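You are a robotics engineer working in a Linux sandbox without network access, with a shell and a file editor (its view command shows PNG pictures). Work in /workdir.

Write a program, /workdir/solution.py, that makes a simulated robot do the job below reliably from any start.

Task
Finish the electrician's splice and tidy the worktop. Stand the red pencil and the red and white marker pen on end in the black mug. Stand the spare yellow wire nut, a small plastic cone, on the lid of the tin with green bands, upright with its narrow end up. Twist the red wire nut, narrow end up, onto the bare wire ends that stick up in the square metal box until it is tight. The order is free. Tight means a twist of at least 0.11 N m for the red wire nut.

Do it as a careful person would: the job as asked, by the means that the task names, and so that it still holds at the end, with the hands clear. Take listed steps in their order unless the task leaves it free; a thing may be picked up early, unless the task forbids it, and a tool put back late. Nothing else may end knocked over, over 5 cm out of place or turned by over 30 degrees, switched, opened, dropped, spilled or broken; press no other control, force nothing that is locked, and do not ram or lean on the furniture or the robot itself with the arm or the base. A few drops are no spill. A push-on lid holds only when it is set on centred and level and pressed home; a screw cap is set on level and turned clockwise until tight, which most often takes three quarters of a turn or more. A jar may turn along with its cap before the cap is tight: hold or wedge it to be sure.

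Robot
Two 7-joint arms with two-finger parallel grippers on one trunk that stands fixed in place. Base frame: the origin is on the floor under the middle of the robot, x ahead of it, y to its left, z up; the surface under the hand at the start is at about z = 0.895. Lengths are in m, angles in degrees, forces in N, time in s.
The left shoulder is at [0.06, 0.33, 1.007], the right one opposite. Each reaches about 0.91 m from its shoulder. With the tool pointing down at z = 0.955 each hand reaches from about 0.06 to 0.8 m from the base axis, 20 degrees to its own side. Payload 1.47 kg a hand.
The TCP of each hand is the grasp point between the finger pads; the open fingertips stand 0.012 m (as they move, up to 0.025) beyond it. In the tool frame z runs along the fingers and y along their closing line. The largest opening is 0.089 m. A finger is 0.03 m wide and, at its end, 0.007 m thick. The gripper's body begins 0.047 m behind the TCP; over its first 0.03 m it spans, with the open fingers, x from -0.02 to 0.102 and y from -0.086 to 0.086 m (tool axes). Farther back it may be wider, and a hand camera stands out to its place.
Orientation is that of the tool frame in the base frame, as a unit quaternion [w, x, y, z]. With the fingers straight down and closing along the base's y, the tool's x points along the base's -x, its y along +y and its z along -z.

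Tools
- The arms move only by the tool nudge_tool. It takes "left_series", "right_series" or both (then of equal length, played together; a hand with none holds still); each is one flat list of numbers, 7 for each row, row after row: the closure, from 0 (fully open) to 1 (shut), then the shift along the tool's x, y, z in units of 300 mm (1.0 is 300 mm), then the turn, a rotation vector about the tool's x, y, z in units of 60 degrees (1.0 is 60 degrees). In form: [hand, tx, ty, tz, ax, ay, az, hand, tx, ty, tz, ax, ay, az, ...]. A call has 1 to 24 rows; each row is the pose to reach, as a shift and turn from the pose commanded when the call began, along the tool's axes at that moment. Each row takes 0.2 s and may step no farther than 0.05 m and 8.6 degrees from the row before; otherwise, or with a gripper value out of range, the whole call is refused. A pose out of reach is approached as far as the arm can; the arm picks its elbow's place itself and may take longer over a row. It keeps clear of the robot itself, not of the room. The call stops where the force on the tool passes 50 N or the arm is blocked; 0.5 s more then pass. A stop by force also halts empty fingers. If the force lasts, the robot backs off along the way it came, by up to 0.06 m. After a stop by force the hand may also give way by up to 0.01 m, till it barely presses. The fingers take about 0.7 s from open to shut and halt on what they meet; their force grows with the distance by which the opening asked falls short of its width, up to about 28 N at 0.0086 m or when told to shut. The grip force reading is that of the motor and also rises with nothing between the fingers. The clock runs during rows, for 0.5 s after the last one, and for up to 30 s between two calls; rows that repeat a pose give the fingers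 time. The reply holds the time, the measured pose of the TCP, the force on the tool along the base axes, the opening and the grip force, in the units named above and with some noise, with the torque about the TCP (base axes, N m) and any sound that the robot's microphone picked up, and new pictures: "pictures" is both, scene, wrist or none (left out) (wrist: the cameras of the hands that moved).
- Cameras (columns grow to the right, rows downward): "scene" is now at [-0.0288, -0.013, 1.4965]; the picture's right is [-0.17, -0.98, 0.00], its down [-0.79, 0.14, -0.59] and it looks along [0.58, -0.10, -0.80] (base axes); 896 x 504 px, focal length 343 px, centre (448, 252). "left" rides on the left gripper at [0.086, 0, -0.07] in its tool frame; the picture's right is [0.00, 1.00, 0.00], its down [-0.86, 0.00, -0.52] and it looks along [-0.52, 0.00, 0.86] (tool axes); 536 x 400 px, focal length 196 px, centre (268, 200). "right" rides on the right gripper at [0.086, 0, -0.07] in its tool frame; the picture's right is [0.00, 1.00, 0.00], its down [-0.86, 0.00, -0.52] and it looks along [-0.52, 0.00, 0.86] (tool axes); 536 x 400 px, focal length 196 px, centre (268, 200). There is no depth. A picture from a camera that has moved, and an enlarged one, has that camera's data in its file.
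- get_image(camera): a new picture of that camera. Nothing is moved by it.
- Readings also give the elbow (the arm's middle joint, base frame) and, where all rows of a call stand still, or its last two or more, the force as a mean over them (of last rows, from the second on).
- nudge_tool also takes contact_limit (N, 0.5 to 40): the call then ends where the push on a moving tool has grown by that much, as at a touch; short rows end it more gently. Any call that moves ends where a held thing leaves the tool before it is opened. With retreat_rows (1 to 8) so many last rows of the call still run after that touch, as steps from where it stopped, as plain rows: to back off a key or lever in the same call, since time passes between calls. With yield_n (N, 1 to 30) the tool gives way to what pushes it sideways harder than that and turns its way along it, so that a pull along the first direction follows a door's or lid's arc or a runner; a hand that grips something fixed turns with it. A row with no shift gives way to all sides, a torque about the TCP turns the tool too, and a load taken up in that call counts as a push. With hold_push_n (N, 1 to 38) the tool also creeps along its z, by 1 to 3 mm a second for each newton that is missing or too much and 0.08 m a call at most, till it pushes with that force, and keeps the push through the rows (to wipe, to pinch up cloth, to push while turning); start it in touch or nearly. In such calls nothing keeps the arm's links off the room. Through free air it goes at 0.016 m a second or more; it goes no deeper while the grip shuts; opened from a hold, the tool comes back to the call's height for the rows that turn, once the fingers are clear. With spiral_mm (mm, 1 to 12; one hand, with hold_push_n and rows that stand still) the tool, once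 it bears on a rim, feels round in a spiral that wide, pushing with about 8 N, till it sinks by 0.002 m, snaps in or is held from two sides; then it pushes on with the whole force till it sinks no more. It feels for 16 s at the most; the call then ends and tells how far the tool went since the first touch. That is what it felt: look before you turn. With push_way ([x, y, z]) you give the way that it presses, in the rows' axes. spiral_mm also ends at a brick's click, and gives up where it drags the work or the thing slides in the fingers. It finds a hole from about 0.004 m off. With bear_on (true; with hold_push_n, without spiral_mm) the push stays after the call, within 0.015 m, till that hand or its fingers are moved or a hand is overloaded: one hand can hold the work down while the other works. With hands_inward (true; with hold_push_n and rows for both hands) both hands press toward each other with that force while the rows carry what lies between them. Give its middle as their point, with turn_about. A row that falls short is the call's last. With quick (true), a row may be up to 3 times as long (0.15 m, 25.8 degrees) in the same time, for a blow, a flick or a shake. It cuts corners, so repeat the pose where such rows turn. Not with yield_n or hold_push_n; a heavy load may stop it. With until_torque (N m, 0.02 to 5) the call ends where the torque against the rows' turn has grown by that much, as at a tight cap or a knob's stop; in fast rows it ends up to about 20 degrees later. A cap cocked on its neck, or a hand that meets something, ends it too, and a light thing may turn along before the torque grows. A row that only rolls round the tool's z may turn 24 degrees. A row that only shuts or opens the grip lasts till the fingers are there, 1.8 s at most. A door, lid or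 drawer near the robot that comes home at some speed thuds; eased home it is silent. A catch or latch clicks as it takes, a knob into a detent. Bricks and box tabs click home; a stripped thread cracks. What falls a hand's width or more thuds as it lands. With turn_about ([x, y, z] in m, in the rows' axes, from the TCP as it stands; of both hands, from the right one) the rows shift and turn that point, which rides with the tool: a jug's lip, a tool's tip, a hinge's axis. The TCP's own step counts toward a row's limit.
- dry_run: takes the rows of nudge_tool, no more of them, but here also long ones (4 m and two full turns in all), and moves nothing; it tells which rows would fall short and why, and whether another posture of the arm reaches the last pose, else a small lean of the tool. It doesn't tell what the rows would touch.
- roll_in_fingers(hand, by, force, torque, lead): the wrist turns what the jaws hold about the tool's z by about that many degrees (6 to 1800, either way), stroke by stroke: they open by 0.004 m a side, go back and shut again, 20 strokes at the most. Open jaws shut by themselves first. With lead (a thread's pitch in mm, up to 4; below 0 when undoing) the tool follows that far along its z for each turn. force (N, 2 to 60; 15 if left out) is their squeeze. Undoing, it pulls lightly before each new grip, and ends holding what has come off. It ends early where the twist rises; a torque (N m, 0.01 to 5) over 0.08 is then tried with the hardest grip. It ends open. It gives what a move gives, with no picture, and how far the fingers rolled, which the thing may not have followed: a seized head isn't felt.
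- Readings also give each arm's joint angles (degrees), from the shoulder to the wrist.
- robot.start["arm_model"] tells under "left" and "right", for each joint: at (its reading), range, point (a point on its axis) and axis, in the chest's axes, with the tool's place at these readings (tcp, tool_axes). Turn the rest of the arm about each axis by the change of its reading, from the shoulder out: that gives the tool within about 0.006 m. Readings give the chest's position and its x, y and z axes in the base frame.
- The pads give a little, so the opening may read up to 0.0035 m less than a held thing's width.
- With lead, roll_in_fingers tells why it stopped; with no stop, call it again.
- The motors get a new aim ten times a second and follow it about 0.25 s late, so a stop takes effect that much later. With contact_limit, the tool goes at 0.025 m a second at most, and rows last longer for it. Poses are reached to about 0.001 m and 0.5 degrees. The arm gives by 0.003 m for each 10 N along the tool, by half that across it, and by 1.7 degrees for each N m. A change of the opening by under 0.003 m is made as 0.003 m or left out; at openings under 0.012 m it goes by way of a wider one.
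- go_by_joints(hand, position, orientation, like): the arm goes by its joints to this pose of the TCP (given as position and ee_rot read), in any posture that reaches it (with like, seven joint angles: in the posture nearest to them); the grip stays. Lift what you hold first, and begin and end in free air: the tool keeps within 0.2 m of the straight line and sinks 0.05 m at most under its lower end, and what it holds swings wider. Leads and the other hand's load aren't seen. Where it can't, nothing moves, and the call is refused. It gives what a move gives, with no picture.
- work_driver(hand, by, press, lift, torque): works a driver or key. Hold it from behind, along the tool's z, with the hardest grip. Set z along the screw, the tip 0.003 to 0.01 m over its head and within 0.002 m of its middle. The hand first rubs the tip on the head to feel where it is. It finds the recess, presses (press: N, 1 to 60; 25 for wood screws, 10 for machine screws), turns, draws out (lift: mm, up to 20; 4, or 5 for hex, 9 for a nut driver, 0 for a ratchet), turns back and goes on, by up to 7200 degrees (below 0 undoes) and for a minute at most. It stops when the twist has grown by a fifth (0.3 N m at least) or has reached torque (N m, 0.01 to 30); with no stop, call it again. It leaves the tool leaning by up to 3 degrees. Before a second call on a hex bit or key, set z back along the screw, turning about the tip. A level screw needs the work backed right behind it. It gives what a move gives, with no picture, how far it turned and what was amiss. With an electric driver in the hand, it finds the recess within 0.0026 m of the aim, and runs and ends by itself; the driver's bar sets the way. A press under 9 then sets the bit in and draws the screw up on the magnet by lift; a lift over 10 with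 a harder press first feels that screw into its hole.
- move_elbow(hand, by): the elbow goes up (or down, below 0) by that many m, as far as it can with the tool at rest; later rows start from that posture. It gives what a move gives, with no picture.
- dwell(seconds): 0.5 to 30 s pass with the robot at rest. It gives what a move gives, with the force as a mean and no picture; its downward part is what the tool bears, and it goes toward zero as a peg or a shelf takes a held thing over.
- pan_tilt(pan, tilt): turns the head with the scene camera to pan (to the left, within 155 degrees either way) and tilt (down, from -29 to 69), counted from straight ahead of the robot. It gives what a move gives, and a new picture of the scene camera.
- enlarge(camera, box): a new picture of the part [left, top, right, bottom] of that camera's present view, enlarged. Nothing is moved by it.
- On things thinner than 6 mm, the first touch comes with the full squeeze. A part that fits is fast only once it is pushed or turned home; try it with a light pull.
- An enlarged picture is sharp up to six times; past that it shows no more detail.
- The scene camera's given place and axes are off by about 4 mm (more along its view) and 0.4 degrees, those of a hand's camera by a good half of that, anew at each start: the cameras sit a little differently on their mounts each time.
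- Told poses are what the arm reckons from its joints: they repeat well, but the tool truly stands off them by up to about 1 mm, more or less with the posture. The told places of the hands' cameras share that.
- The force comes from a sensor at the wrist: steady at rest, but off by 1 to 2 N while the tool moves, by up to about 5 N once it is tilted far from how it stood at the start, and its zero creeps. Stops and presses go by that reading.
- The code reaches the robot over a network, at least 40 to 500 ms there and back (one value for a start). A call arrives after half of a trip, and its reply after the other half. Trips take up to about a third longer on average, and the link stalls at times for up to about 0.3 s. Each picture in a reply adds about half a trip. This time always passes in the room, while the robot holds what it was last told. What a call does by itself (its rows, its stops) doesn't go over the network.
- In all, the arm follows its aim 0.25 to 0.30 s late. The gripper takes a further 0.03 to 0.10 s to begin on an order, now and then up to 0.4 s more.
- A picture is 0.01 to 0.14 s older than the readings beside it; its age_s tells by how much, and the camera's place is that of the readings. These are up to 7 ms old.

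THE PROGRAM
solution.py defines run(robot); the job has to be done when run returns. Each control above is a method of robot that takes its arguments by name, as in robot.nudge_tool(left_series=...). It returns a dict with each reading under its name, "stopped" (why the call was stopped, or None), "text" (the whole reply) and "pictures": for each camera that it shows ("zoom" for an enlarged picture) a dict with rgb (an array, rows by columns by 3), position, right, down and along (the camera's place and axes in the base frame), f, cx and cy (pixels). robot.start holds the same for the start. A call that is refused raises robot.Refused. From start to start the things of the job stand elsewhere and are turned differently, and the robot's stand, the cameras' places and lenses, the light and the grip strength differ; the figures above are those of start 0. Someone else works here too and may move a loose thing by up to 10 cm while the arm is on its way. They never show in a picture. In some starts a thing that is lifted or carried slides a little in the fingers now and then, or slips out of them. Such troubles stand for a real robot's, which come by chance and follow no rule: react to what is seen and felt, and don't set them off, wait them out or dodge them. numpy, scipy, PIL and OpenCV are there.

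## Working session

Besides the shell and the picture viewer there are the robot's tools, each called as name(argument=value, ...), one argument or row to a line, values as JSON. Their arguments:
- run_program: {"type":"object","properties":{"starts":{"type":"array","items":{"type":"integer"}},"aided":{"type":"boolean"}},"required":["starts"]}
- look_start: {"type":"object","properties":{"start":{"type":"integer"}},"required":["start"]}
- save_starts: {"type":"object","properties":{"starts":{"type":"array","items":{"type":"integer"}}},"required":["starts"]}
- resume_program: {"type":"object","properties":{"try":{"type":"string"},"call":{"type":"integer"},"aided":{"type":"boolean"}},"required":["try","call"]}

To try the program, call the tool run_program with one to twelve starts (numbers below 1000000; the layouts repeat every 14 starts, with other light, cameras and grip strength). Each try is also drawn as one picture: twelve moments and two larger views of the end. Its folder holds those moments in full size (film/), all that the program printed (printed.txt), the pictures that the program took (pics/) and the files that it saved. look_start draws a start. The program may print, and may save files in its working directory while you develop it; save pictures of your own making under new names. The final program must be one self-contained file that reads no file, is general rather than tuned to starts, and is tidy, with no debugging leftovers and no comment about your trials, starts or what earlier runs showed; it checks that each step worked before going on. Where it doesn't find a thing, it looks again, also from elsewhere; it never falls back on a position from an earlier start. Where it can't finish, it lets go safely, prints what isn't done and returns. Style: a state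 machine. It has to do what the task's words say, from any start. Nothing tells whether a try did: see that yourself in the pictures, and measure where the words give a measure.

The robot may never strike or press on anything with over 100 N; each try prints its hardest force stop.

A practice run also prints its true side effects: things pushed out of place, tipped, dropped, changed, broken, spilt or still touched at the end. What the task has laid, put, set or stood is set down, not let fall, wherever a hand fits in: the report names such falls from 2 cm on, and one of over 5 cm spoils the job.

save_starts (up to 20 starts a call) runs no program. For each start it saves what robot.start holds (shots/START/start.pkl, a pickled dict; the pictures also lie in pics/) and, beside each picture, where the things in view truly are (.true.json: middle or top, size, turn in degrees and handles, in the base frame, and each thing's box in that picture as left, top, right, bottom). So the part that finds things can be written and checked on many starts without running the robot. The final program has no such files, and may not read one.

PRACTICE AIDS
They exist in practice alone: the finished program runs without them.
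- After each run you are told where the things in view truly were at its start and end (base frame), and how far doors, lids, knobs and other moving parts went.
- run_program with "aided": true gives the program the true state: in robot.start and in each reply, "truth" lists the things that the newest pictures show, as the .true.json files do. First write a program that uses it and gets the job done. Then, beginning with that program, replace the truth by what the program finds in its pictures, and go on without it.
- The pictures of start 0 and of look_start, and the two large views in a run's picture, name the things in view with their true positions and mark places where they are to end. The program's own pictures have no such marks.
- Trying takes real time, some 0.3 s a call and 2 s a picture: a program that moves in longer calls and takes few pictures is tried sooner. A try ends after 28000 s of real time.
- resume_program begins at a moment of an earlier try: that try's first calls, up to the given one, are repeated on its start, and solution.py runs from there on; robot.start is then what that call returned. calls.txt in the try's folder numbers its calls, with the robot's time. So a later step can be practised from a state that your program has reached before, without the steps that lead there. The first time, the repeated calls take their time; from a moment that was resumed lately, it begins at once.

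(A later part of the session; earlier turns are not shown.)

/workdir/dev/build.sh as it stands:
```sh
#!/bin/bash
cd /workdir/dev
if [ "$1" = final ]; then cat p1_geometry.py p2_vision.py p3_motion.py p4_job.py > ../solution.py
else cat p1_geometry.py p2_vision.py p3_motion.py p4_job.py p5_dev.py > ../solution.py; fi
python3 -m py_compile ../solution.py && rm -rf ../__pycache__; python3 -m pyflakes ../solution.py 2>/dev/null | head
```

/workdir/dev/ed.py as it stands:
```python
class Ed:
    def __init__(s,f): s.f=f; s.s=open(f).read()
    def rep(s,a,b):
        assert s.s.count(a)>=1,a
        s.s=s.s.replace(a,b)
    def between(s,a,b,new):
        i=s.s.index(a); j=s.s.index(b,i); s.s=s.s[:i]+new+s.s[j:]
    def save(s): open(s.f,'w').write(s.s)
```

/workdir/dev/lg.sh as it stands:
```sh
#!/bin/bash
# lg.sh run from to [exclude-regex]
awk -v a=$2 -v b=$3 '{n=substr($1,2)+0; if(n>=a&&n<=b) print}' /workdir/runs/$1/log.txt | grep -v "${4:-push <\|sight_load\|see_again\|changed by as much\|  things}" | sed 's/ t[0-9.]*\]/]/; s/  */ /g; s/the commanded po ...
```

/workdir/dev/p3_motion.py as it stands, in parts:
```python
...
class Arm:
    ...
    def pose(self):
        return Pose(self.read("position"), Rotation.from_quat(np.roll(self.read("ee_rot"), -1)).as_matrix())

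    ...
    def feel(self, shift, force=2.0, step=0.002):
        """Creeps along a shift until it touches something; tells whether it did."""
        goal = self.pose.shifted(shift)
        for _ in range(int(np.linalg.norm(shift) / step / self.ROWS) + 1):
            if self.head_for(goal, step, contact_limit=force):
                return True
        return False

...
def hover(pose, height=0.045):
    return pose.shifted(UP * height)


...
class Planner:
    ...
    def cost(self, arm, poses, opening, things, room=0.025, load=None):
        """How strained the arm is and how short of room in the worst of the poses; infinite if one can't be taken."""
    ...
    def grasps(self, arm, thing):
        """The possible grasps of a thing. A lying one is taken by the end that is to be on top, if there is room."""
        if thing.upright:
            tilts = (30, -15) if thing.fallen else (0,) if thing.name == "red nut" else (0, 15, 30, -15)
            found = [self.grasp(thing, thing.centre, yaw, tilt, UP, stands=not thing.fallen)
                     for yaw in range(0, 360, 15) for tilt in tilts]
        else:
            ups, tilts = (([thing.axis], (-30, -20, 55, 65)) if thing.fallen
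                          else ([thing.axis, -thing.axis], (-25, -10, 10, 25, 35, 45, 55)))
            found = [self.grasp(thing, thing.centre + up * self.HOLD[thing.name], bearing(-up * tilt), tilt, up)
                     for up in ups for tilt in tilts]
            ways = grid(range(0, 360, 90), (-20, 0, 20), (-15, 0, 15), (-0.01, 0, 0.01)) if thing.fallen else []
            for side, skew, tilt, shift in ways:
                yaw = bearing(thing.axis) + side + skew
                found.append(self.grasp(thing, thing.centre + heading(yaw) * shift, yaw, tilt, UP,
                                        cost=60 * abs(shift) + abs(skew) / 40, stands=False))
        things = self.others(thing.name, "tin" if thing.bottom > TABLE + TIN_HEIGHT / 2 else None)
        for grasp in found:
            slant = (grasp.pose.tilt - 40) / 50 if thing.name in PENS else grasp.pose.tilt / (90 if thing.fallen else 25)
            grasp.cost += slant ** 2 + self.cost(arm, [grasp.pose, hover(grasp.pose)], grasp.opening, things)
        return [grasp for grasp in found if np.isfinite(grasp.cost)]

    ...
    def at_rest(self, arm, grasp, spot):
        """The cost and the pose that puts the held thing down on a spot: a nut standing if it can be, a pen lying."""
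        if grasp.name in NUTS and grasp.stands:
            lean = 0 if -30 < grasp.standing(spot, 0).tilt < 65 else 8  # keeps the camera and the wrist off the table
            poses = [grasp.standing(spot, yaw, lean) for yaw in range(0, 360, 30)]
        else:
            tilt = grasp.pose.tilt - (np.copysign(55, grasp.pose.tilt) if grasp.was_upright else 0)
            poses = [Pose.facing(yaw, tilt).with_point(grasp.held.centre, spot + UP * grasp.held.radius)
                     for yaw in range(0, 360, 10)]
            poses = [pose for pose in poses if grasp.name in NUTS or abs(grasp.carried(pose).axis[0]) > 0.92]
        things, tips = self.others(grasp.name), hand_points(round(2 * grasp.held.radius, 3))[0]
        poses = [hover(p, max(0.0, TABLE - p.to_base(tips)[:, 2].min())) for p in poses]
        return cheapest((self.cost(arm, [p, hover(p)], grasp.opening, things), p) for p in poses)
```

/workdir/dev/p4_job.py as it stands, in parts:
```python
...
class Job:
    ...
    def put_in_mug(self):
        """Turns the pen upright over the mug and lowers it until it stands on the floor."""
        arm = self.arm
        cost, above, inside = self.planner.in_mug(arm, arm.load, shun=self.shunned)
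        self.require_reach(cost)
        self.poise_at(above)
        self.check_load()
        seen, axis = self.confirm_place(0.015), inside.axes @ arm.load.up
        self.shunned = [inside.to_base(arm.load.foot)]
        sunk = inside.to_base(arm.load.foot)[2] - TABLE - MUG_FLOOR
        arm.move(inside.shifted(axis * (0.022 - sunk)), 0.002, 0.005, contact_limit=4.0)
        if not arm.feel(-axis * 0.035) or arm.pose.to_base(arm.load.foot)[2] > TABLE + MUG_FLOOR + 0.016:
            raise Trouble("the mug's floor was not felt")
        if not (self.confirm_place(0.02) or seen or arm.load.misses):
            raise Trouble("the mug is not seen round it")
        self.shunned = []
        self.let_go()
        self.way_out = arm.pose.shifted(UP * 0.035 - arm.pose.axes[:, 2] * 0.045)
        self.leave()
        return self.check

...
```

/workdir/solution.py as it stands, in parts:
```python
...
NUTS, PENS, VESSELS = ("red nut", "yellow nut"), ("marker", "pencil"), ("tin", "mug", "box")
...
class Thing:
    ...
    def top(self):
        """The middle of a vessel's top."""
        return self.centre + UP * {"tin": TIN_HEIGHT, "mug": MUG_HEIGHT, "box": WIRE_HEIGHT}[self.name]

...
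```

run_program(
  starts=[70,71,72,73,74,75,76,77,78,79,80,81],
  aided=true,
)

```text
start 70: the program ran to its end; ended at 302 s after 203 calls; force stops 0; side effects: none; picture: runs/022_start70/film.png
truly, at the start (base frame, m): pencil middle [0.384, -0.253, 0.899], turned -108.0 degrees; mug2 top [0.496, 0.421, 0.902], turned 103.0 degrees; marker pen middle [0.456, 0.223, 0.904], turned 70.0 degrees; yellow wire nut middle [0.51, -0.395, 0.908], turned -92.0 degrees; enamel tin middle [0.63, -0.475, 0.955], turned -28.0 degrees; junction box middle [0.593, 0.02, 0.925], turned -161.0 degrees; red wire nut middle [0.47, 0.05, 0.908], turned -180.0 degrees; spare mug middle [0.492, 0.438, 0.942], turned 103.0 degrees
truly, at the end (base frame, m): pencil middle [0.51, 0.408, 0.973], turned 122.0 degrees; mug2 top [0.496, 0.421, 0.902], turned 103.0 degrees; marker pen middle [0.481, 0.412, 0.968], turned 25.0 degrees; yellow wire nut middle [0.632, -0.475, 1.028], turned -62.0 degrees; enamel tin middle [0.63, -0.475, 0.955], turned -28.0 degrees; junction box middle [0.595, 0.02, 0.925], turned -159.0 degrees; spare mug middle [0.492, 0.438, 0.942], turned 103.0 degrees
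truly, parts that move: flat battery release tab slides from 0 (shut) to 2 (open) mm: -0 at the start, -0 to -0 on the way, -0 at the end; peninsula end upper drawer slides from 0 (shut) to 434 (open) mm: 0 at the start, 0 to 0 on the way, 0 at the end; driver battery release tab slides from 0 (shut) to 2 (open) mm: -0 at the start, -0 to -0 on the way, -0 at the end; impact driver direction slider slides from 0 (shut) to 8 (open) mm: 0 at the start, 0 to 0 on the way, 0 at the end; impact driver trigger slides from 0 (shut) to 8 (open) mm: -0 at the start, -0 to -0 on the way, -0 at the end; third hinge screw slides from 0 (shut) to 13 (open) mm: 13 at the start, 13 to 13 on the way, 13 at the end; drill battery release tab slides from 0 (shut) to 2 (open) mm: -0 at the start, -0 to -0 on the way, -0 at the end; cordless drill direction slider slides from 0 (shut) to 8 (open) mm: 0 at the start, 0 to 0 on the way, 0 at the end
The job is done.

start 71: the program ran to its end; ended at 374 s after 224 calls; force stops 0; side effects: none; picture: runs/022_start71/film.png
truly, at the start (base frame, m): pencil middle [0.487, -0.233, 0.899], turned -147.0 degrees; mug2 top [0.605, 0.328, 0.902], turned 8.0 degrees; marker pen middle [0.519, 0.354, 0.904], turned 79.0 degrees; yellow wire nut middle [0.603, -0.109, 0.908], turned -98.0 degrees; enamel tin middle [0.566, -0.014, 0.955], turned 96.0 degrees; junction box middle [0.622, 0.168, 0.925], turned 178.0 degrees; red wire nut middle [0.52, 0.1, 0.908], turned -180.0 degrees; long driver bit middle [0.685, -0.1, 0.898], turned -92.0 degrees; spare mug middle [0.623, 0.331, 0.942], turned 8.0 degrees
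truly, at the end (base frame, m): pencil middle [0.583, 0.328, 0.974], turned 36.0 degrees; mug2 top [0.605, 0.328, 0.902], turned 8.0 degrees; marker pen middle [0.603, 0.312, 0.967], turned -98.0 degrees; yellow wire nut middle [0.566, -0.015, 1.028], turned -90.0 degrees; enamel tin middle [0.566, -0.014, 0.955], turned 96.0 degrees; junction box middle [0.622, 0.168, 0.925], turned 178.0 degrees
truly, parts that move: flat battery release tab slides from 0 (shut) to 2 (open) mm: -0 at the start, -0 to -0 on the way, -0 at the end; peninsula end upper drawer slides from 0 (shut) to 434 (open) mm: 0 at the start, 0 to 0 on the way, 0 at the end; second hinge screw slides from 0 (shut) to 13 (open) mm: 0 at the start, 0 to 0 on the way, 0 at the end; first hinge screw slides from 0 (shut) to 13 (open) mm: 0 at the start, 0 to 0 on the way, 0 at the end; driver battery release tab slides from 0 (shut) to 2 (open) mm: -0 at the start, -0 to -0 on the way, -0 at the end; third hinge screw slides from 0 (shut) to 13 (open) mm: 13 at the start, 13 to 13 on the way, 13 at the end; impact driver direction slider slides from 0 (shut) to 8 (open) mm: 0 at the start, 0 to 0 on the way, 0 at the end; peninsula end second drawer slides from 0 (shut) to 434 (open) mm: 0 at the start, 0 to 0 on the way, 0 at the end
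pencil: the mug's floor was not felt
The job is done.

start 72: the program ran to its end; ended at 356 s after 246 calls; force stops 0; side effects: none; picture: runs/022_start72/film.png
truly, at the start (base frame, m): pencil middle [0.594, -0.062, 0.899], turned -138.0 degrees; mug2 top [0.468, 0.412, 0.902], turned 59.0 degrees; marker pen middle [0.601, 0.141, 0.904], turned 101.0 degrees; yellow wire nut middle [0.498, -0.304, 0.908], turned 28.0 degrees; enamel tin middle [0.606, -0.327, 0.955], turned -3.0 degrees; junction box middle [0.622, 0.356, 0.925], turned -88.0 degrees; red wire nut middle [0.52, 0.1, 0.908], turned -180.0 degrees; spare mug middle [0.477, 0.427, 0.942], turned 59.0 degrees
truly, at the end (base frame, m): pencil middle [0.487, 0.41, 0.988], turned 51.0 degrees; mug2 top [0.468, 0.412, 0.902], turned 59.0 degrees; marker pen middle [0.451, 0.42, 0.968], turned 165.0 degrees; yellow wire nut middle [0.604, -0.329, 1.028], turned -47.0 degrees; enamel tin middle [0.606, -0.327, 0.955], turned -3.0 degrees; junction box middle [0.623, 0.357, 0.925], turned -87.0 degrees; spare mug middle [0.477, 0.427, 0.942], turned 59.0 degrees
truly, parts that move: flat battery release tab slides from 0 (shut) to 2 (open) mm: -0 at the start, -0 to -0 on the way, -0 at the end; peninsula end upper drawer slides from 0 (shut) to 434 (open) mm: 0 at the start, 0 to 0 on the way, 0 at the end; charged battery release tab slides from 0 (shut) to 2 (open) mm: -0 at the start, -0 to -0 on the way, -0 at the end; third hinge screw slides from 0 (shut) to 13 (open) mm: 13 at the start, 13 to 13 on the way, 13 at the end; impact driver direction slider slides from 0 (shut) to 8 (open) mm: 0 at the start, 0 to 0 on the way, 0 at the end; fourth hinge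 screw slides from 0 (shut) to 13 (open) mm: 13 at the start, 13 to 13 on the way, 13 at the end; impact driver trigger slides from 0 (shut) to 8 (open) mm: -0 at the start, -0 to -0 on the way, -0 at the end; driver battery release tab slides from 0 (shut) to 2 (open) mm: -0 at the start, -0 to -0 on the way, -0 at the end
pencil: the left hand was stopped: stopped in row 4 (left hand): the held thing left the tool; the commanded pose is now the measured one
The job is done.

start 73: the program ran to its end; ended at 351 s after 212 calls; force stops 0; side effects: none; picture: runs/022_start73/film.png
truly, at the start (base frame, m): pencil middle [0.58, 0.026, 0.899], turned -33.0 degrees; mug2 top [0.589, 0.312, 0.902], turned -89.0 degrees; marker pen middle [0.553, 0.413, 0.904], turned 153.0 degrees; yellow wire nut middle [0.504, -0.108, 0.908], turned 58.0 degrees; enamel tin middle [0.566, -0.298, 0.955], turned 99.0 degrees; junction box middle [0.65, 0.14, 0.925], turned 180.0 degrees; red wire nut middle [0.52, 0.1, 0.908], turned 180.0 degrees; spare mug middle [0.589, 0.294, 0.942], turned -89.0 degrees; long driver bit middle [0.685, -0.1, 0.898], turned -92.0 degrees
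truly, at the end (base frame, m): pencil middle [0.572, 0.286, 0.987], turned 47.0 degrees; mug2 top [0.589, 0.312, 0.902], turned -89.0 degrees; marker pen middle [0.591, 0.33, 0.968], turned 96.0 degrees; yellow wire nut middle [0.566, -0.3, 1.028], turned -2.0 degrees; enamel tin middle [0.566, -0.298, 0.955], turned 99.0 degrees; junction box middle [0.651, 0.139, 0.925], turned 179.0 degrees
truly, parts that move: flat battery release tab slides from 0 (shut) to 2 (open) mm: -0 at the start, -0 to -0 on the way, -0 at the end; peninsula end upper drawer slides from 0 (shut) to 434 (open) mm: 0 at the start, 0 to 0 on the way, 0 at the end; impact driver direction slider slides from 0 (shut) to 8 (open) mm: 0 at the start, 0 to 0 on the way, 0 at the end; fourth hinge screw slides from 0 (shut) to 13 (open) mm: 13 at the start, 13 to 13 on the way, 13 at the end; driver battery release tab slides from 0 (shut) to 2 (open) mm: -0 at the start, -0 to -0 on the way, -0 at the end; peninsula middle first door turns from 0 (shut) to 100 (open) degrees: 0 at the start, 0 to 0 on the way, 0 at the end; cordless drill direction slider slides from 0 (shut) to 8 (open) mm: 0 at the start, 0 to 0 on the way, 0 at the end; third hinge screw slides from 0 (shut) to 13 (open) mm: 13 at the start, 13 to 13 on the way, 13 at the end
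The job is done.

start 74: the program ran to its end; ended at 309 s after 199 calls; force stops 0; side effects: none; picture: runs/022_start74/film.png
truly, at the start (base frame, m): pencil middle [0.664, -0.017, 0.899], turned 76.0 degrees; mug2 top [0.687, 0.521, 0.902], turned -148.0 degrees; marker pen middle [0.662, 0.306, 0.904], turned -89.0 degrees; yellow wire nut middle [0.557, 0.042, 0.908], turned 16.0 degrees; enamel tin middle [0.551, -0.132, 0.955], turned 113.0 degrees; junction box middle [0.517, 0.253, 0.925], turned 90.0 degrees; red wire nut middle [0.57, 0.1, 0.908], turned 180.0 degrees
truly, at the end (base frame, m): pencil middle [0.679, 0.541, 0.975], turned 141.0 degrees; mug2 top [0.687, 0.521, 0.902], turned -148.0 degrees; marker pen middle [0.697, 0.506, 0.968], turned -50.0 degrees; yellow wire nut middle [0.553, -0.132, 1.028], turned 0.0 degrees; enamel tin middle [0.551, -0.132, 0.955], turned 113.0 degrees; junction box middle [0.518, 0.252, 0.925], turned 88.0 degrees
truly, parts that move: flat battery release tab slides from 0 (shut) to 2 (open) mm: -0 at the start, -0 to -0 on the way, -0 at the end; peninsula end upper drawer slides from 0 (shut) to 434 (open) mm: 0 at the start, 0 to 0 on the way, 0 at the end; driver battery release tab slides from 0 (shut) to 2 (open) mm: -0 at the start, -0 to -0 on the way, -0 at the end; peninsula middle first door turns from 0 (shut) to 100 (open) degrees: 0 at the start, 0 to 0 on the way, 0 at the end; impact driver direction slider slides from 0 (shut) to 8 (open) mm: 0 at the start, 0 to 0 on the way, 0 at the end
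The job is done.

start 75: the program ran to its end; ended at 403 s after 219 calls; force stops 0; side effects: none; picture: runs/022_start75/film.png
truly, at the start (base frame, m): pencil middle [0.459, 0.044, 0.899], turned -93.0 degrees; mug2 top [0.713, 0.334, 0.902], turned -149.0 degrees; marker pen middle [0.61, 0.477, 0.904], turned 41.0 degrees; yellow wire nut middle [0.594, -0.07, 0.908], turned -179.0 degrees; enamel tin middle [0.619, -0.34, 0.955], turned 60.0 degrees; junction box middle [0.516, 0.253, 0.925], turned 177.0 degrees; red wire nut middle [0.57, 0.15, 0.908], turned 180.0 degrees
truly, at the end (base frame, m): pencil middle [0.712, 0.355, 0.974], turned -116.0 degrees; mug2 top [0.713, 0.334, 0.902], turned -149.0 degrees; marker pen middle [0.722, 0.349, 0.968], turned -119.0 degrees; yellow wire nut middle [0.62, -0.339, 1.028], turned 162.0 degrees; enamel tin middle [0.619, -0.34, 0.955], turned 60.0 degrees; junction box middle [0.516, 0.25, 0.925], turned 176.0 degrees
truly, parts that move: peninsula end upper drawer slides from 0 (shut) to 434 (open) mm: 0 at the start, 0 to 0 on the way, 0 at the end; impact driver direction slider slides from 0 (shut) to 8 (open) mm: 0 at the start, 0 to 0 on the way, 0 at the end; impact driver trigger slides from 0 (shut) to 8 (open) mm: -0 at the start, -0 to -0 on the way, -0 at the end; driver battery release tab slides from 0 (shut) to 2 (open) mm: -0 at the start, -0 to -0 on the way, -0 at the end; peninsula middle first door turns from 0 (shut) to 100 (open) degrees: 0 at the start, 0 to 0 on the way, 0 at the end; cordless drill direction slider slides from 0 (shut) to 8 (open) mm: 0 at the start, 0 to 0 on the way, 0 at the end; fourth hinge screw slides from 0 (shut) to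 13 (open) mm: 13 at the start, 13 to 13 on the way, 13 at the end; drill battery release tab slides from 0 (shut) to 2 (open) mm: -0 at the start, -0 to -0 on the way, -0 at the end
yellow nut: the yellow nut is no longer as it was seen
The job is done.

start 76: the program ran to its end; ended at 339 s after 241 calls; force stops 0; side effects: none; picture: runs/022_start76/film.png
truly, at the start (base frame, m): pencil middle [0.603, -0.181, 0.899], turned -1.0 degrees; mug2 top [0.459, 0.295, 0.902], turned -16.0 degrees; marker pen middle [0.643, 0.073, 0.904], turned -151.0 degrees; yellow wire nut middle [0.658, -0.287, 0.908], turned 122.0 degrees; enamel tin middle [0.525, -0.305, 0.955], turned 105.0 degrees; junction box middle [0.65, 0.19, 0.925], turned 180.0 degrees; spare mug middle [0.476, 0.29, 0.942], turned -16.0 degrees; red wire nut middle [0.52, 0.15, 0.908], turned 180.0 degrees
truly, at the end (base frame, m): pencil middle [0.461, 0.284, 0.988], turned 39.0 degrees; marker pen middle [0.454, 0.311, 0.967], turned 132.0 degrees; yellow wire nut middle [0.524, -0.305, 1.028], turned 105.0 degrees; enamel tin middle [0.525, -0.305, 0.955], turned 105.0 degrees; junction box middle [0.652, 0.189, 0.925], turned 178.0 degrees
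truly, parts that move: flat battery release tab slides from 0 (shut) to 2 (open) mm: -0 at the start, -0 to -0 on the way, -0 at the end; peninsula end upper drawer slides from 0 (shut) to 434 (open) mm: 0 at the start, 0 to 0 on the way, 0 at the end; impact driver direction slider slides from 0 (shut) to 8 (open) mm: 0 at the start, 0 to 0 on the way, 0 at the end; impact driver trigger slides from 0 (shut) to 8 (open) mm: -0 at the start, -0 to -0 on the way, -0 at the end; driver battery release tab slides from 0 (shut) to 2 (open) mm: -0 at the start, -0 to -0 on the way, -0 at the end; cordless drill direction slider slides from 0 (shut) to 8 (open) mm: 0 at the start, 0 to 0 on the way, 0 at the end; fourth hinge screw slides from 0 (shut) to 13 (open) mm: 13 at the start, 13 to 13 on the way, 13 at the end; third hinge screw slides from 0 (shut) to 13 (open) mm: 13 at the start, 13 to 13 on the way, 13 at the end
The job is done.

start 77: the program ran to its end; ended at 284 s after 210 calls; force stops 0; side effects: none; picture: runs/022_start77/film.png
truly, at the start (base frame, m): pencil middle [0.516, -0.097, 0.899], turned -28.0 degrees; mug2 top [0.658, 0.488, 0.902], turned -100.0 degrees; marker pen middle [0.545, 0.335, 0.904], turned -2.0 degrees; yellow wire nut middle [0.466, -0.386, 0.908], turned -100.0 degrees; enamel tin middle [0.624, -0.236, 0.955], turned 59.0 degrees; junction box middle [0.509, 0.195, 0.925], turned -87.0 degrees; red wire nut middle [0.57, 0.05, 0.908], turned -180.0 degrees
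truly, at the end (base frame, m): pencil middle [0.638, 0.512, 0.986], turned -49.0 degrees; mug2 top [0.658, 0.488, 0.902], turned -100.0 degrees; marker pen middle [0.666, 0.471, 0.968], turned 103.0 degrees; yellow wire nut middle [0.637, -0.186, 1.028], turned -145.0 degrees; enamel tin middle [0.638, -0.187, 0.955], turned 59.0 degrees; junction box middle [0.511, 0.195, 0.925], turned -87.0 degrees
truly, parts that move: peninsula end upper drawer slides from 0 (shut) to 434 (open) mm: 0 at the start, 0 to 0 on the way, 0 at the end; peninsula middle second door turns from 0 (shut) to 100 (open) degrees: 0 at the start, 0 to 0 on the way, 0 at the end; impact driver direction slider slides from 0 (shut) to 8 (open) mm: 0 at the start, 0 to 0 on the way, 0 at the end; third hinge screw slides from 0 (shut) to 13 (open) mm: 13 at the start, 13 to 13 on the way, 13 at the end; second hinge screw slides from 0 (shut) to 13 (open) mm: 0 at the start, 0 to 0 on the way, 0 at the end; first hinge screw slides from 0 (shut) to 13 (open) mm: 0 at the start, 0 to 0 on the way, 0 at the end; flat battery release tab slides from 0 (shut) to 2 (open) mm: -0 at the start, -0 to -0 on the way, -0 at the end; peninsula middle first door turns from 0 (shut) to 100 (open) degrees: 0 at the start, 0 to 0 on the way, 0 at the end
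yellow nut: the tin has been moved
The job is done.

start 78: the program ran to its end; ended at 356 s after 200 calls; force stops 0; side effects: none; picture: runs/022_start78/film.png
truly, at the start (base frame, m): pencil middle [0.622, -0.062, 0.899], turned 95.0 degrees; mug2 top [0.541, 0.333, 0.902], turned 83.0 degrees; marker pen middle [0.681, 0.431, 0.904], turned 76.0 degrees; yellow wire nut middle [0.578, -0.089, 0.908], turned -166.0 degrees; enamel tin middle [0.511, -0.265, 0.955], turned 107.0 degrees; junction box middle [0.672, 0.135, 0.925], turned 91.0 degrees; spare mug middle [0.543, 0.351, 0.942], turned 83.0 degrees; red wire nut middle [0.57, 0.1, 0.908], turned -180.0 degrees
truly, at the end (base frame, m): pencil middle [0.558, 0.342, 0.973], turned 31.0 degrees; mug2 top [0.541, 0.333, 0.902], turned 83.0 degrees; marker pen middle [0.544, 0.352, 0.969], turned 101.0 degrees; yellow wire nut middle [0.51, -0.268, 1.028], turned -137.0 degrees; enamel tin middle [0.511, -0.265, 0.955], turned 107.0 degrees; junction box middle [0.674, 0.135, 0.925], turned 89.0 degrees
truly, parts that move: flat battery release tab slides from 0 (shut) to 2 (open) mm: -0 at the start, -0 to -0 on the way, -0 at the end; peninsula end upper drawer slides from 0 (shut) to 434 (open) mm: 0 at the start, 0 to 0 on the way, 0 at the end; driver battery release tab slides from 0 (shut) to 2 (open) mm: -0 at the start, -0 to -0 on the way, -0 at the end; peninsula middle first door turns from 0 (shut) to 100 (open) degrees: 0 at the start, 0 to 0 on the way, 0 at the end
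The job is done.

start 79: the program ran to its end; ended at 337 s after 216 calls; force stops 0; side effects: none; picture: runs/022_start79/film.png
truly, at the start (base frame, m): pencil middle [0.618, -0.221, 0.899], turned 71.0 degrees; mug2 top [0.504, 0.34, 0.902], turned -14.0 degrees; marker pen middle [0.458, 0.177, 0.904], turned -5.0 degrees; yellow wire nut middle [0.555, -0.361, 0.908], turned 101.0 degrees; enamel tin middle [0.457, -0.365, 0.955], turned -136.0 degrees; junction box middle [0.627, 0.093, 0.925], turned -115.0 degrees; red wire nut middle [0.52, 0.1, 0.908], turned -180.0 degrees; spare mug middle [0.521, 0.336, 0.942], turned -14.0 degrees
truly, at the end (base frame, m): pencil middle [0.521, 0.349, 0.988], turned 97.0 degrees; mug2 top [0.504, 0.34, 0.902], turned -14.0 degrees; marker pen middle [0.495, 0.324, 0.968], turned -119.0 degrees; yellow wire nut middle [0.493, -0.444, 1.028], turned 87.0 degrees; enamel tin middle [0.488, -0.445, 0.955], turned -136.0 degrees; junction box middle [0.627, 0.092, 0.925], turned -112.0 degrees
truly, parts that move: flat battery release tab slides from 0 (shut) to 2 (open) mm: -0 at the start, -0 to -0 on the way, -0 at the end; peninsula end upper drawer slides from 0 (shut) to 434 (open) mm: 0 at the start, 0 to 0 on the way, 0 at the end; driver battery release tab slides from 0 (shut) to 2 (open) mm: -0 at the start, -0 to -0 on the way, -0 at the end; impact driver direction slider slides from 0 (shut) to 8 (open) mm: 0 at the start, 0 to 0 on the way, 0 at the end; cordless drill direction slider slides from 0 (shut) to 8 (open) mm: 0 at the start, 0 to 0 on the way, 0 at the end; drill battery release tab slides from 0 (shut) to 2 (open) mm: -0 at the start, -0 to -0 on the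 way, -0 at the end
yellow nut: the tin has been moved
The job is done.

start 80: the program ran to its end; ended at 306 s after 202 calls; force stops 0; side effects: none; picture: runs/022_start80/film.png
truly, at the start (base frame, m): pencil middle [0.564, -0.107, 0.899], turned 91.0 degrees; mug2 top [0.639, 0.269, 0.902], turned 87.0 degrees; marker pen middle [0.52, 0.25, 0.904], turned 72.0 degrees; yellow wire nut middle [0.45, -0.338, 0.908], turned -170.0 degrees; enamel tin middle [0.553, -0.305, 0.955], turned -93.0 degrees; junction box middle [0.653, 0.098, 0.925], turned -112.0 degrees; red wire nut middle [0.52, 0.1, 0.908], turned 180.0 degrees; spare mug middle [0.64, 0.287, 0.942], turned 87.0 degrees
truly, at the end (base frame, m): pencil middle [0.659, 0.265, 0.974], turned -29.0 degrees; mug2 top [0.639, 0.269, 0.902], turned 87.0 degrees; marker pen middle [0.641, 0.252, 0.967], turned 81.0 degrees; yellow wire nut middle [0.548, -0.308, 1.028], turned -20.0 degrees; enamel tin middle [0.553, -0.305, 0.955], turned -93.0 degrees; junction box middle [0.654, 0.098, 0.925], turned -111.0 degrees
truly, parts that move: peninsula end upper drawer slides from 0 (shut) to 434 (open) mm: 0 at the start, 0 to 0 on the way, 0 at the end; flat battery release tab slides from 0 (shut) to 2 (open) mm: -0 at the start, -0 to -0 on the way, -0 at the end; impact driver direction slider slides from 0 (shut) to 8 (open) mm: 0 at the start, 0 to 0 on the way, 0 at the end; driver battery release tab slides from 0 (shut) to 2 (open) mm: -0 at the start, -0 to -0 on the way, -0 at the end; peninsula middle second door turns from 0 (shut) to 100 (open) degrees: 0 at the start, 0 to 0 on the way, 0 at the end; cordless drill direction slider slides from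 0 (shut) to 8 (open) mm: 0 at the start, 0 to 0 on the way, 0 at the end; fourth hinge screw slides from 0 (shut) to 13 (open) mm: 13 at the start, 13 to 13 on the way, 13 at the end; second hinge screw slides from 0 (shut) to 13 (open) mm: 0 at the start, 0 to 0 on the way, 0 at the end
The job is done.

start 81: the program ran to its end; ended at 331 s after 212 calls; force stops 0; side effects: none; picture: runs/022_start81/film.png
truly, at the start (base frame, m): pencil middle [0.372, 0.111, 0.899], turned -72.0 degrees; mug2 top [0.554, 0.521, 0.902], turned -150.0 degrees; marker pen middle [0.488, 0.346, 0.904], turned 134.0 degrees; yellow wire nut middle [0.632, -0.165, 0.908], turned 114.0 degrees; enamel tin middle [0.634, -0.333, 0.955], turned -15.0 degrees; junction box middle [0.55, 0.141, 0.925], turned -169.0 degrees; red wire nut middle [0.47, 0.15, 0.908], turned 180.0 degrees; spare mug middle [0.539, 0.512, 0.942], turned -150.0 degrees; long driver bit middle [0.635, -0.05, 0.898], turned -92.0 degrees; brass knob middle [0.65, -0.23, 0.91], turned 180.0 degrees
truly, at the end (base frame, m): pencil middle [0.541, 0.506, 0.974], turned -115.0 degrees; mug2 top [0.554, 0.521, 0.902], turned -150.0 degrees; marker pen middle [0.56, 0.505, 0.967], turned 109.0 degrees; yellow wire nut middle [0.635, -0.333, 1.028], turned 102.0 degrees; enamel tin middle [0.634, -0.333, 0.955], turned -15.0 degrees; junction box middle [0.552, 0.142, 0.925], turned -166.0 degrees; spare mug middle [0.539, 0.512, 0.942], turned -150.0 degrees
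truly, parts that move: flat battery release tab slides from 0 (shut) to 2 (open) mm: -0 at the start, -0 to -0 on the way, -0 at the end; peninsula end upper drawer slides from 0 (shut) to 434 (open) mm: 0 at the start, 0 to 0 on the way, 0 at the end; driver battery release tab slides from 0 (shut) to 2 (open) mm: -0 at the start, -0 to -0 on the way, -0 at the end; impact driver direction slider slides from 0 (shut) to 8 (open) mm: 0 at the start, 0 to 0 on the way, 0 at the end; third hinge screw slides from 0 (shut) to 13 (open) mm: 13 at the start, 13 to 13 on the way, 13 at the end; fourth hinge screw slides from 0 (shut) to 13 (open) mm: 13 at the start, 13 to 13 on the way, 13 at the end; second hinge screw slides from 0 (shut) to 13 (open) mm: 0 at the start, 0 to 0 on the way, 0 at the end; impact driver trigger slides from 0 (shut) to 8 (open) mm: -0 at the start, -0 to -0 on the way, -0 at the end
The job is done.
```

```bash
cd /workdir/dev; python3 sm.py 022 300; n=$(grep "floor was not felt" ../runs/022_start71/log.txt | head -1 | sed 's/^\[\([0-9]*\).*/\1/'); W=190 ./lg.sh 022_start71 $((n-14)) $((n+26)) 'carried\|  things\|stopped nudge'; sed -n 308p p3_motion.py; sed -n 38p p4_job.py
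```

```text
022_start70 [203 t300.9 
022_start71 [224 t372.6 195:the mug's floor was not felt
022_start72 [246 t354.4 187:the held thing left the tool; the commande
022_start73 [212 t349.0 
022_start74 [199 t307.4 
022_start75 [219 t400.7 97:MOVED yellow nut 95; 98:the yellow nut is no longer as it was seen; 198:edge
022_start76 [241 t337.9 110:MOVED yellow nut 5; 193:MOVED pencil 5; 226:miss
022_start77 [210 t283.1 92:MOVED tin 51; 112:edge; 115:the tin has been moved
022_start78 [200 t353.8 
022_start79 [216 t335.1 84:MOVED tin 86; 108:the tin has been moved
022_start80 [202 t304.6 
022_start81 [212 t329.1 191:edge
[181] STATE grip pencil right q [ 21 22 -4 86 -5 96 -15]
[183] feel True foot None <pose [ 0.524 -0.208 0.924] yaw 33 tilt -25>
[185] STATE carry pencil right q [ 21 23 -4 86 -5 96 -14]
[185] STATE put_in_mug pencil right q [ 21 23 -4 86 -5 96 -14]
[192] TRUTH in hand pencil [10. 0.5 -5.3] tilt 90 thought -90 w 0.0068
[192] find right (<mug [0.601 0.332 0.895] ax [-0.78 -0.63 0. ] s0.55 err [-4.4 3.9]>, <mug [0.601 0.333 0.895] ax [-0.98 0.21 0. ] s0.53 err [-4.1 4.5]>)
[192] confirm_place True
[195] feel False foot [0.5882 0.3385 0.8907] <pose [0.567 0.326 1.033] yaw 30 tilt 65>
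[195] TROUBLE the mug's floor was not felt
[195] STATE recover pencil right q [ 69 46 -26 69 -49 13 75]
[196] STATE carry pencil right q [ 60 44 -9 45 -33 35 45]
[200] TRUTH in hand pencil [ 9.1 0.5 -4.7] tilt 54 thought -52 w 0.0068
[201] TRUTH in hand pencil [ 9.1 0.5 -4.7] tilt 54 thought -52 w 0.0068
[201] look_down <mug [0.606 0.333 0.895] ax [0.99 0.1 0. ] s0.74 err [1.1 4.8]>
[202] TRUTH in hand pencil [ 9.1 0.5 -4.7] tilt 54 thought -52 w 0.0068
[202] fit <marker [0.606 0.311 0.971] ax [-0.11 -0.3 0.95] s0.83 err [ 3.2 -1.4]>
[202] look_at_place None
[202] STATE put_in_mug pencil right q [49 39 2 55 -1 59 1]
[206] TRUTH in hand pencil [10.5 0.9 -5.1] tilt 91 thought -90 w 0.0064
[206] find right (<mug [0.6 0.332 0.895] ax [-0.74 -0.67 0. ] s0.63 err [-4.5 3.9]>, <mug [0.601 0.332 0.895] ax [-0.76 -0.65 0. ] s0.63 err [-4.1 4. ]>)
[206] confirm_place True
[209] feel True foot [0.5976 0.349 0.8912] <pose [0.576 0.336 1.033] yaw 30 tilt 65>
[210] TRUTH in hand pencil [ 9.8 1.1 -4.4] tilt 91 thought -90 w 0.0064
[210] find right (<mug [0.606 0.329 0.895] ax [0.99 0.16 0. ] s0.63 err [0.9 1. ]>, <mug [0.606 0.33 0.895] ax [0.99 0.14 0. ] s0.63 err [1.1 1.9]>)
[210] confirm_place True
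[212] STATE check pencil right q [ 80 40 -37 76 -34 13 63]
[217] look_down <mug [0.606 0.333 0.895] ax [0.99 0.1 0. ] s0.73 err [1.1 4.9]>
[218] fit <marker [0.606 0.31 0.971] ax [-0.12 -0.28 0.95] s0.81 err [ 3. -1.8]>
[218] fit <pencil [0.583 0.332 0.976] ax [-0.36 -0.32 0.88] s0.58 err [0.3 4.3]>
[218] fit <marker [0.606 0.31 0.971] ax [-0.12 -0.28 0.95] s0.81 err [ 3. -1.8]>
[218] look_at_place <pencil [0.583 0.332 0.976] ax [-0.36 -0.32 0.88] s0.58 err [0.3 4.3]>
[218] STATE finish pencil right q [49 40 2 53 -2 60 0]
            slant = (grasp.pose.tilt - 40) / 50 if thing.name in PENS else grasp.pose.tilt / (90 if thing.fallen else 25)
        self.failed_grips, self.shunned = [], []  # poses of the hand, and spots for a load, that are not to be tried again
```

```bash
cd /workdir/dev; cat > /tmp/e.py <<'E'
import sys; sys.path.insert(0,'/workdir/dev')
from ed import Ed
e=Ed('p3_motion.py')
e.rep('''        for grasp in found:
            slant = (grasp.pose.tilt - 40) / 50 if thing.name in PENS else grasp.pose.tilt / (90 if thing.fallen else 25)
            grasp.cost += slant ** 2 + self.cost(arm, [grasp.pose, hover(grasp.pose)], grasp.opening, things)
''','''        best_tilt, leeway = (40, 50) if thing.name in PENS else (0, 90 if thing.fallen else 25)
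        for grasp in found:
            grasp.cost += ((grasp.pose.tilt - best_tilt) / leeway) ** 2
            grasp.cost += self.cost(arm, [grasp.pose, hover(grasp.pose)], grasp.opening, things)
''')
e.rep('''        """The possible grasps of a thing. A lying one is taken by the end that is to be on top, if there is room."""
''','''        """The possible grasps of a thing.

        A lying one is taken by the end that is to be on top. For a fallen nut in a tight spot there are also
        grasps that only serve to lay it down where there is more room.
        """
''')
e.rep('''        """The cost and the pose that puts the held thing down on a spot: a nut standing if it can be, a pen lying."""''',
      '''        """The cost and the pose that puts the held thing down on a spot: a nut standing if it can be, else lying."""''')
e.save()
e=Ed('p4_job.py')
e.rep('''        self.failed_grips, self.shunned = [], []  # poses of the hand, and spots for a load, that are not to be tried again
''','''        self.failed_grips, self.shunned = [], []  # poses of the hand, and spots for a load, not to be tried again
''')
e.rep('arm.feel(-axis * 0.035)','arm.feel(-axis * 0.042)')
e.save()
E
python3 /tmp/e.py; ./build.sh final; awk 'length>120{print FILENAME": "FNR": "length}' ../solution.py; grep -n -i "truth\|debug\|pickle\|open(\|trial\|EXP\b\|start [0-9]" ../solution.py; tail -8 ../solution.py; grep -n "#" ../solution.py | cut -c1-150; md5sum ../solution.py; cp ../solution.py old/final_b.py
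```

```text
509:        inside = np.exp(np.average(np.log(0.02 + 0.98 * shares), weights=weights))
        if elsewhere:
            self.remember(max(elsewhere, key=lambda t: t.score))
            raise Trouble(f"the {place.name} has been moved")
        return False


def run(robot):
    Job(robot).run()
20:WORKTOP = np.array([[0.27, -0.66], [0.83, 0.66]])  # the part of the bench that is searched
26:SIZES = {  # length along the axis, and radius
40:# ----------------------------------------------------------------- geometry
146:    roll: float = 0.0  # of a nut's wings about its axis
328:# ------------------------------------------------------------------- vision
333:PAINT = {  # for each part of a thing: its shade, if it has one, and its rings as place along the thing and radius
345:HANDLE = [(0.04, 0.082), (0.062, 0.08), (0.072, 0.055), (0.06, 0.028), (0.04, 0.02)]  # out from the mug's axis, and up
346:SURROUND = {  # the shade that must not go on beyond the outline, and how far out that is checked
351:POSSIBLE, LIKELY, SURE, CERTAIN = 0.3, 0.45, 0.55, 0.72  # scores of a fit
643:        if thing.fallen:  # a flat view can't tell a fallen nut from a standing one
712:        self.head_errors = {}  # for things seen both ways, from the head's place for it to a hand's
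713:        self.hand_errors = {side: np.zeros(3) for side in arms}  # how far a camera misplaces things, in tool axes
778:# ------------------------------------------------------------------- motion
877:# ----------------------------------------------------------------- planning
887:    stands: bool = True  # whether the hand can stand the thing up, or only lay it down
888:    misses: int = 0  # how often its delivery has failed
929:    CRUISE = 0.135  # above the table, for whatever travels far
930:    LINK_RADIUS, ELBOW_ROOM = 0.055, 0.17  # of a link; between the middles of two parts of the robot
932:    EYE = np.array([0.086, 0.0, -0.07])  # the hand's camera in the tool frame
933:    SWING = np.array([45.0, 45, 45, 45, 60, 60, 100])  # the most that each joint turns in one call
934:    HOLD = {"marker": 0.052, "pencil": 0.056, "red nut": 0.007, "yellow nut": 0.007}  # from a lying thing's middle
1133:            lean = 0 if -30 < grasp.standing(spot, 0).tilt < 65 else 8  # keeps the camera and the wrist off the table
1145:# ------------------------------------------------------------------ the job
1161:              "marker": (0.013, 0.023), "pencil": (0.004, 0.011)}  # of the opening when the piece is held
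1162:    SLANTS = {"tin": (35, 48)}  # of the steeper and the flatter look at a thing, where they are not 0 and 30
1163:    MOST_SETBACKS = 12  # for each thing
1164:    STROKE = 170.0  # the turn of one stroke of the wrist
1165:    TIGHT, ENOUGH = 0.125, 0.16  # the twists in N m that count as tight, and that are aimed at
1166:    GUARD = 6.0  # the push that ends a move near things
1175:        self.sent = set()  # pieces that may be in place
1176:        self.done, self.sure = set(), set()  # pieces that were seen in place; those seen so since the last grip
1180:        self.failed_grips, self.shunned = [], []  # poses of the hand, and spots for a load, not to be tried again
1196:    # ---- states
1463:    # ---- moving
1524:    # ---- planning
1573:    # ---- looking
1649:        if thing.name in NUTS:  # other small parts look much like one
1665:                if name == "tin":  # only a steep view tells a standing nut from a fallen one
def0ab4d01f2f96038beacae82bfcc92  ../solution.py
```

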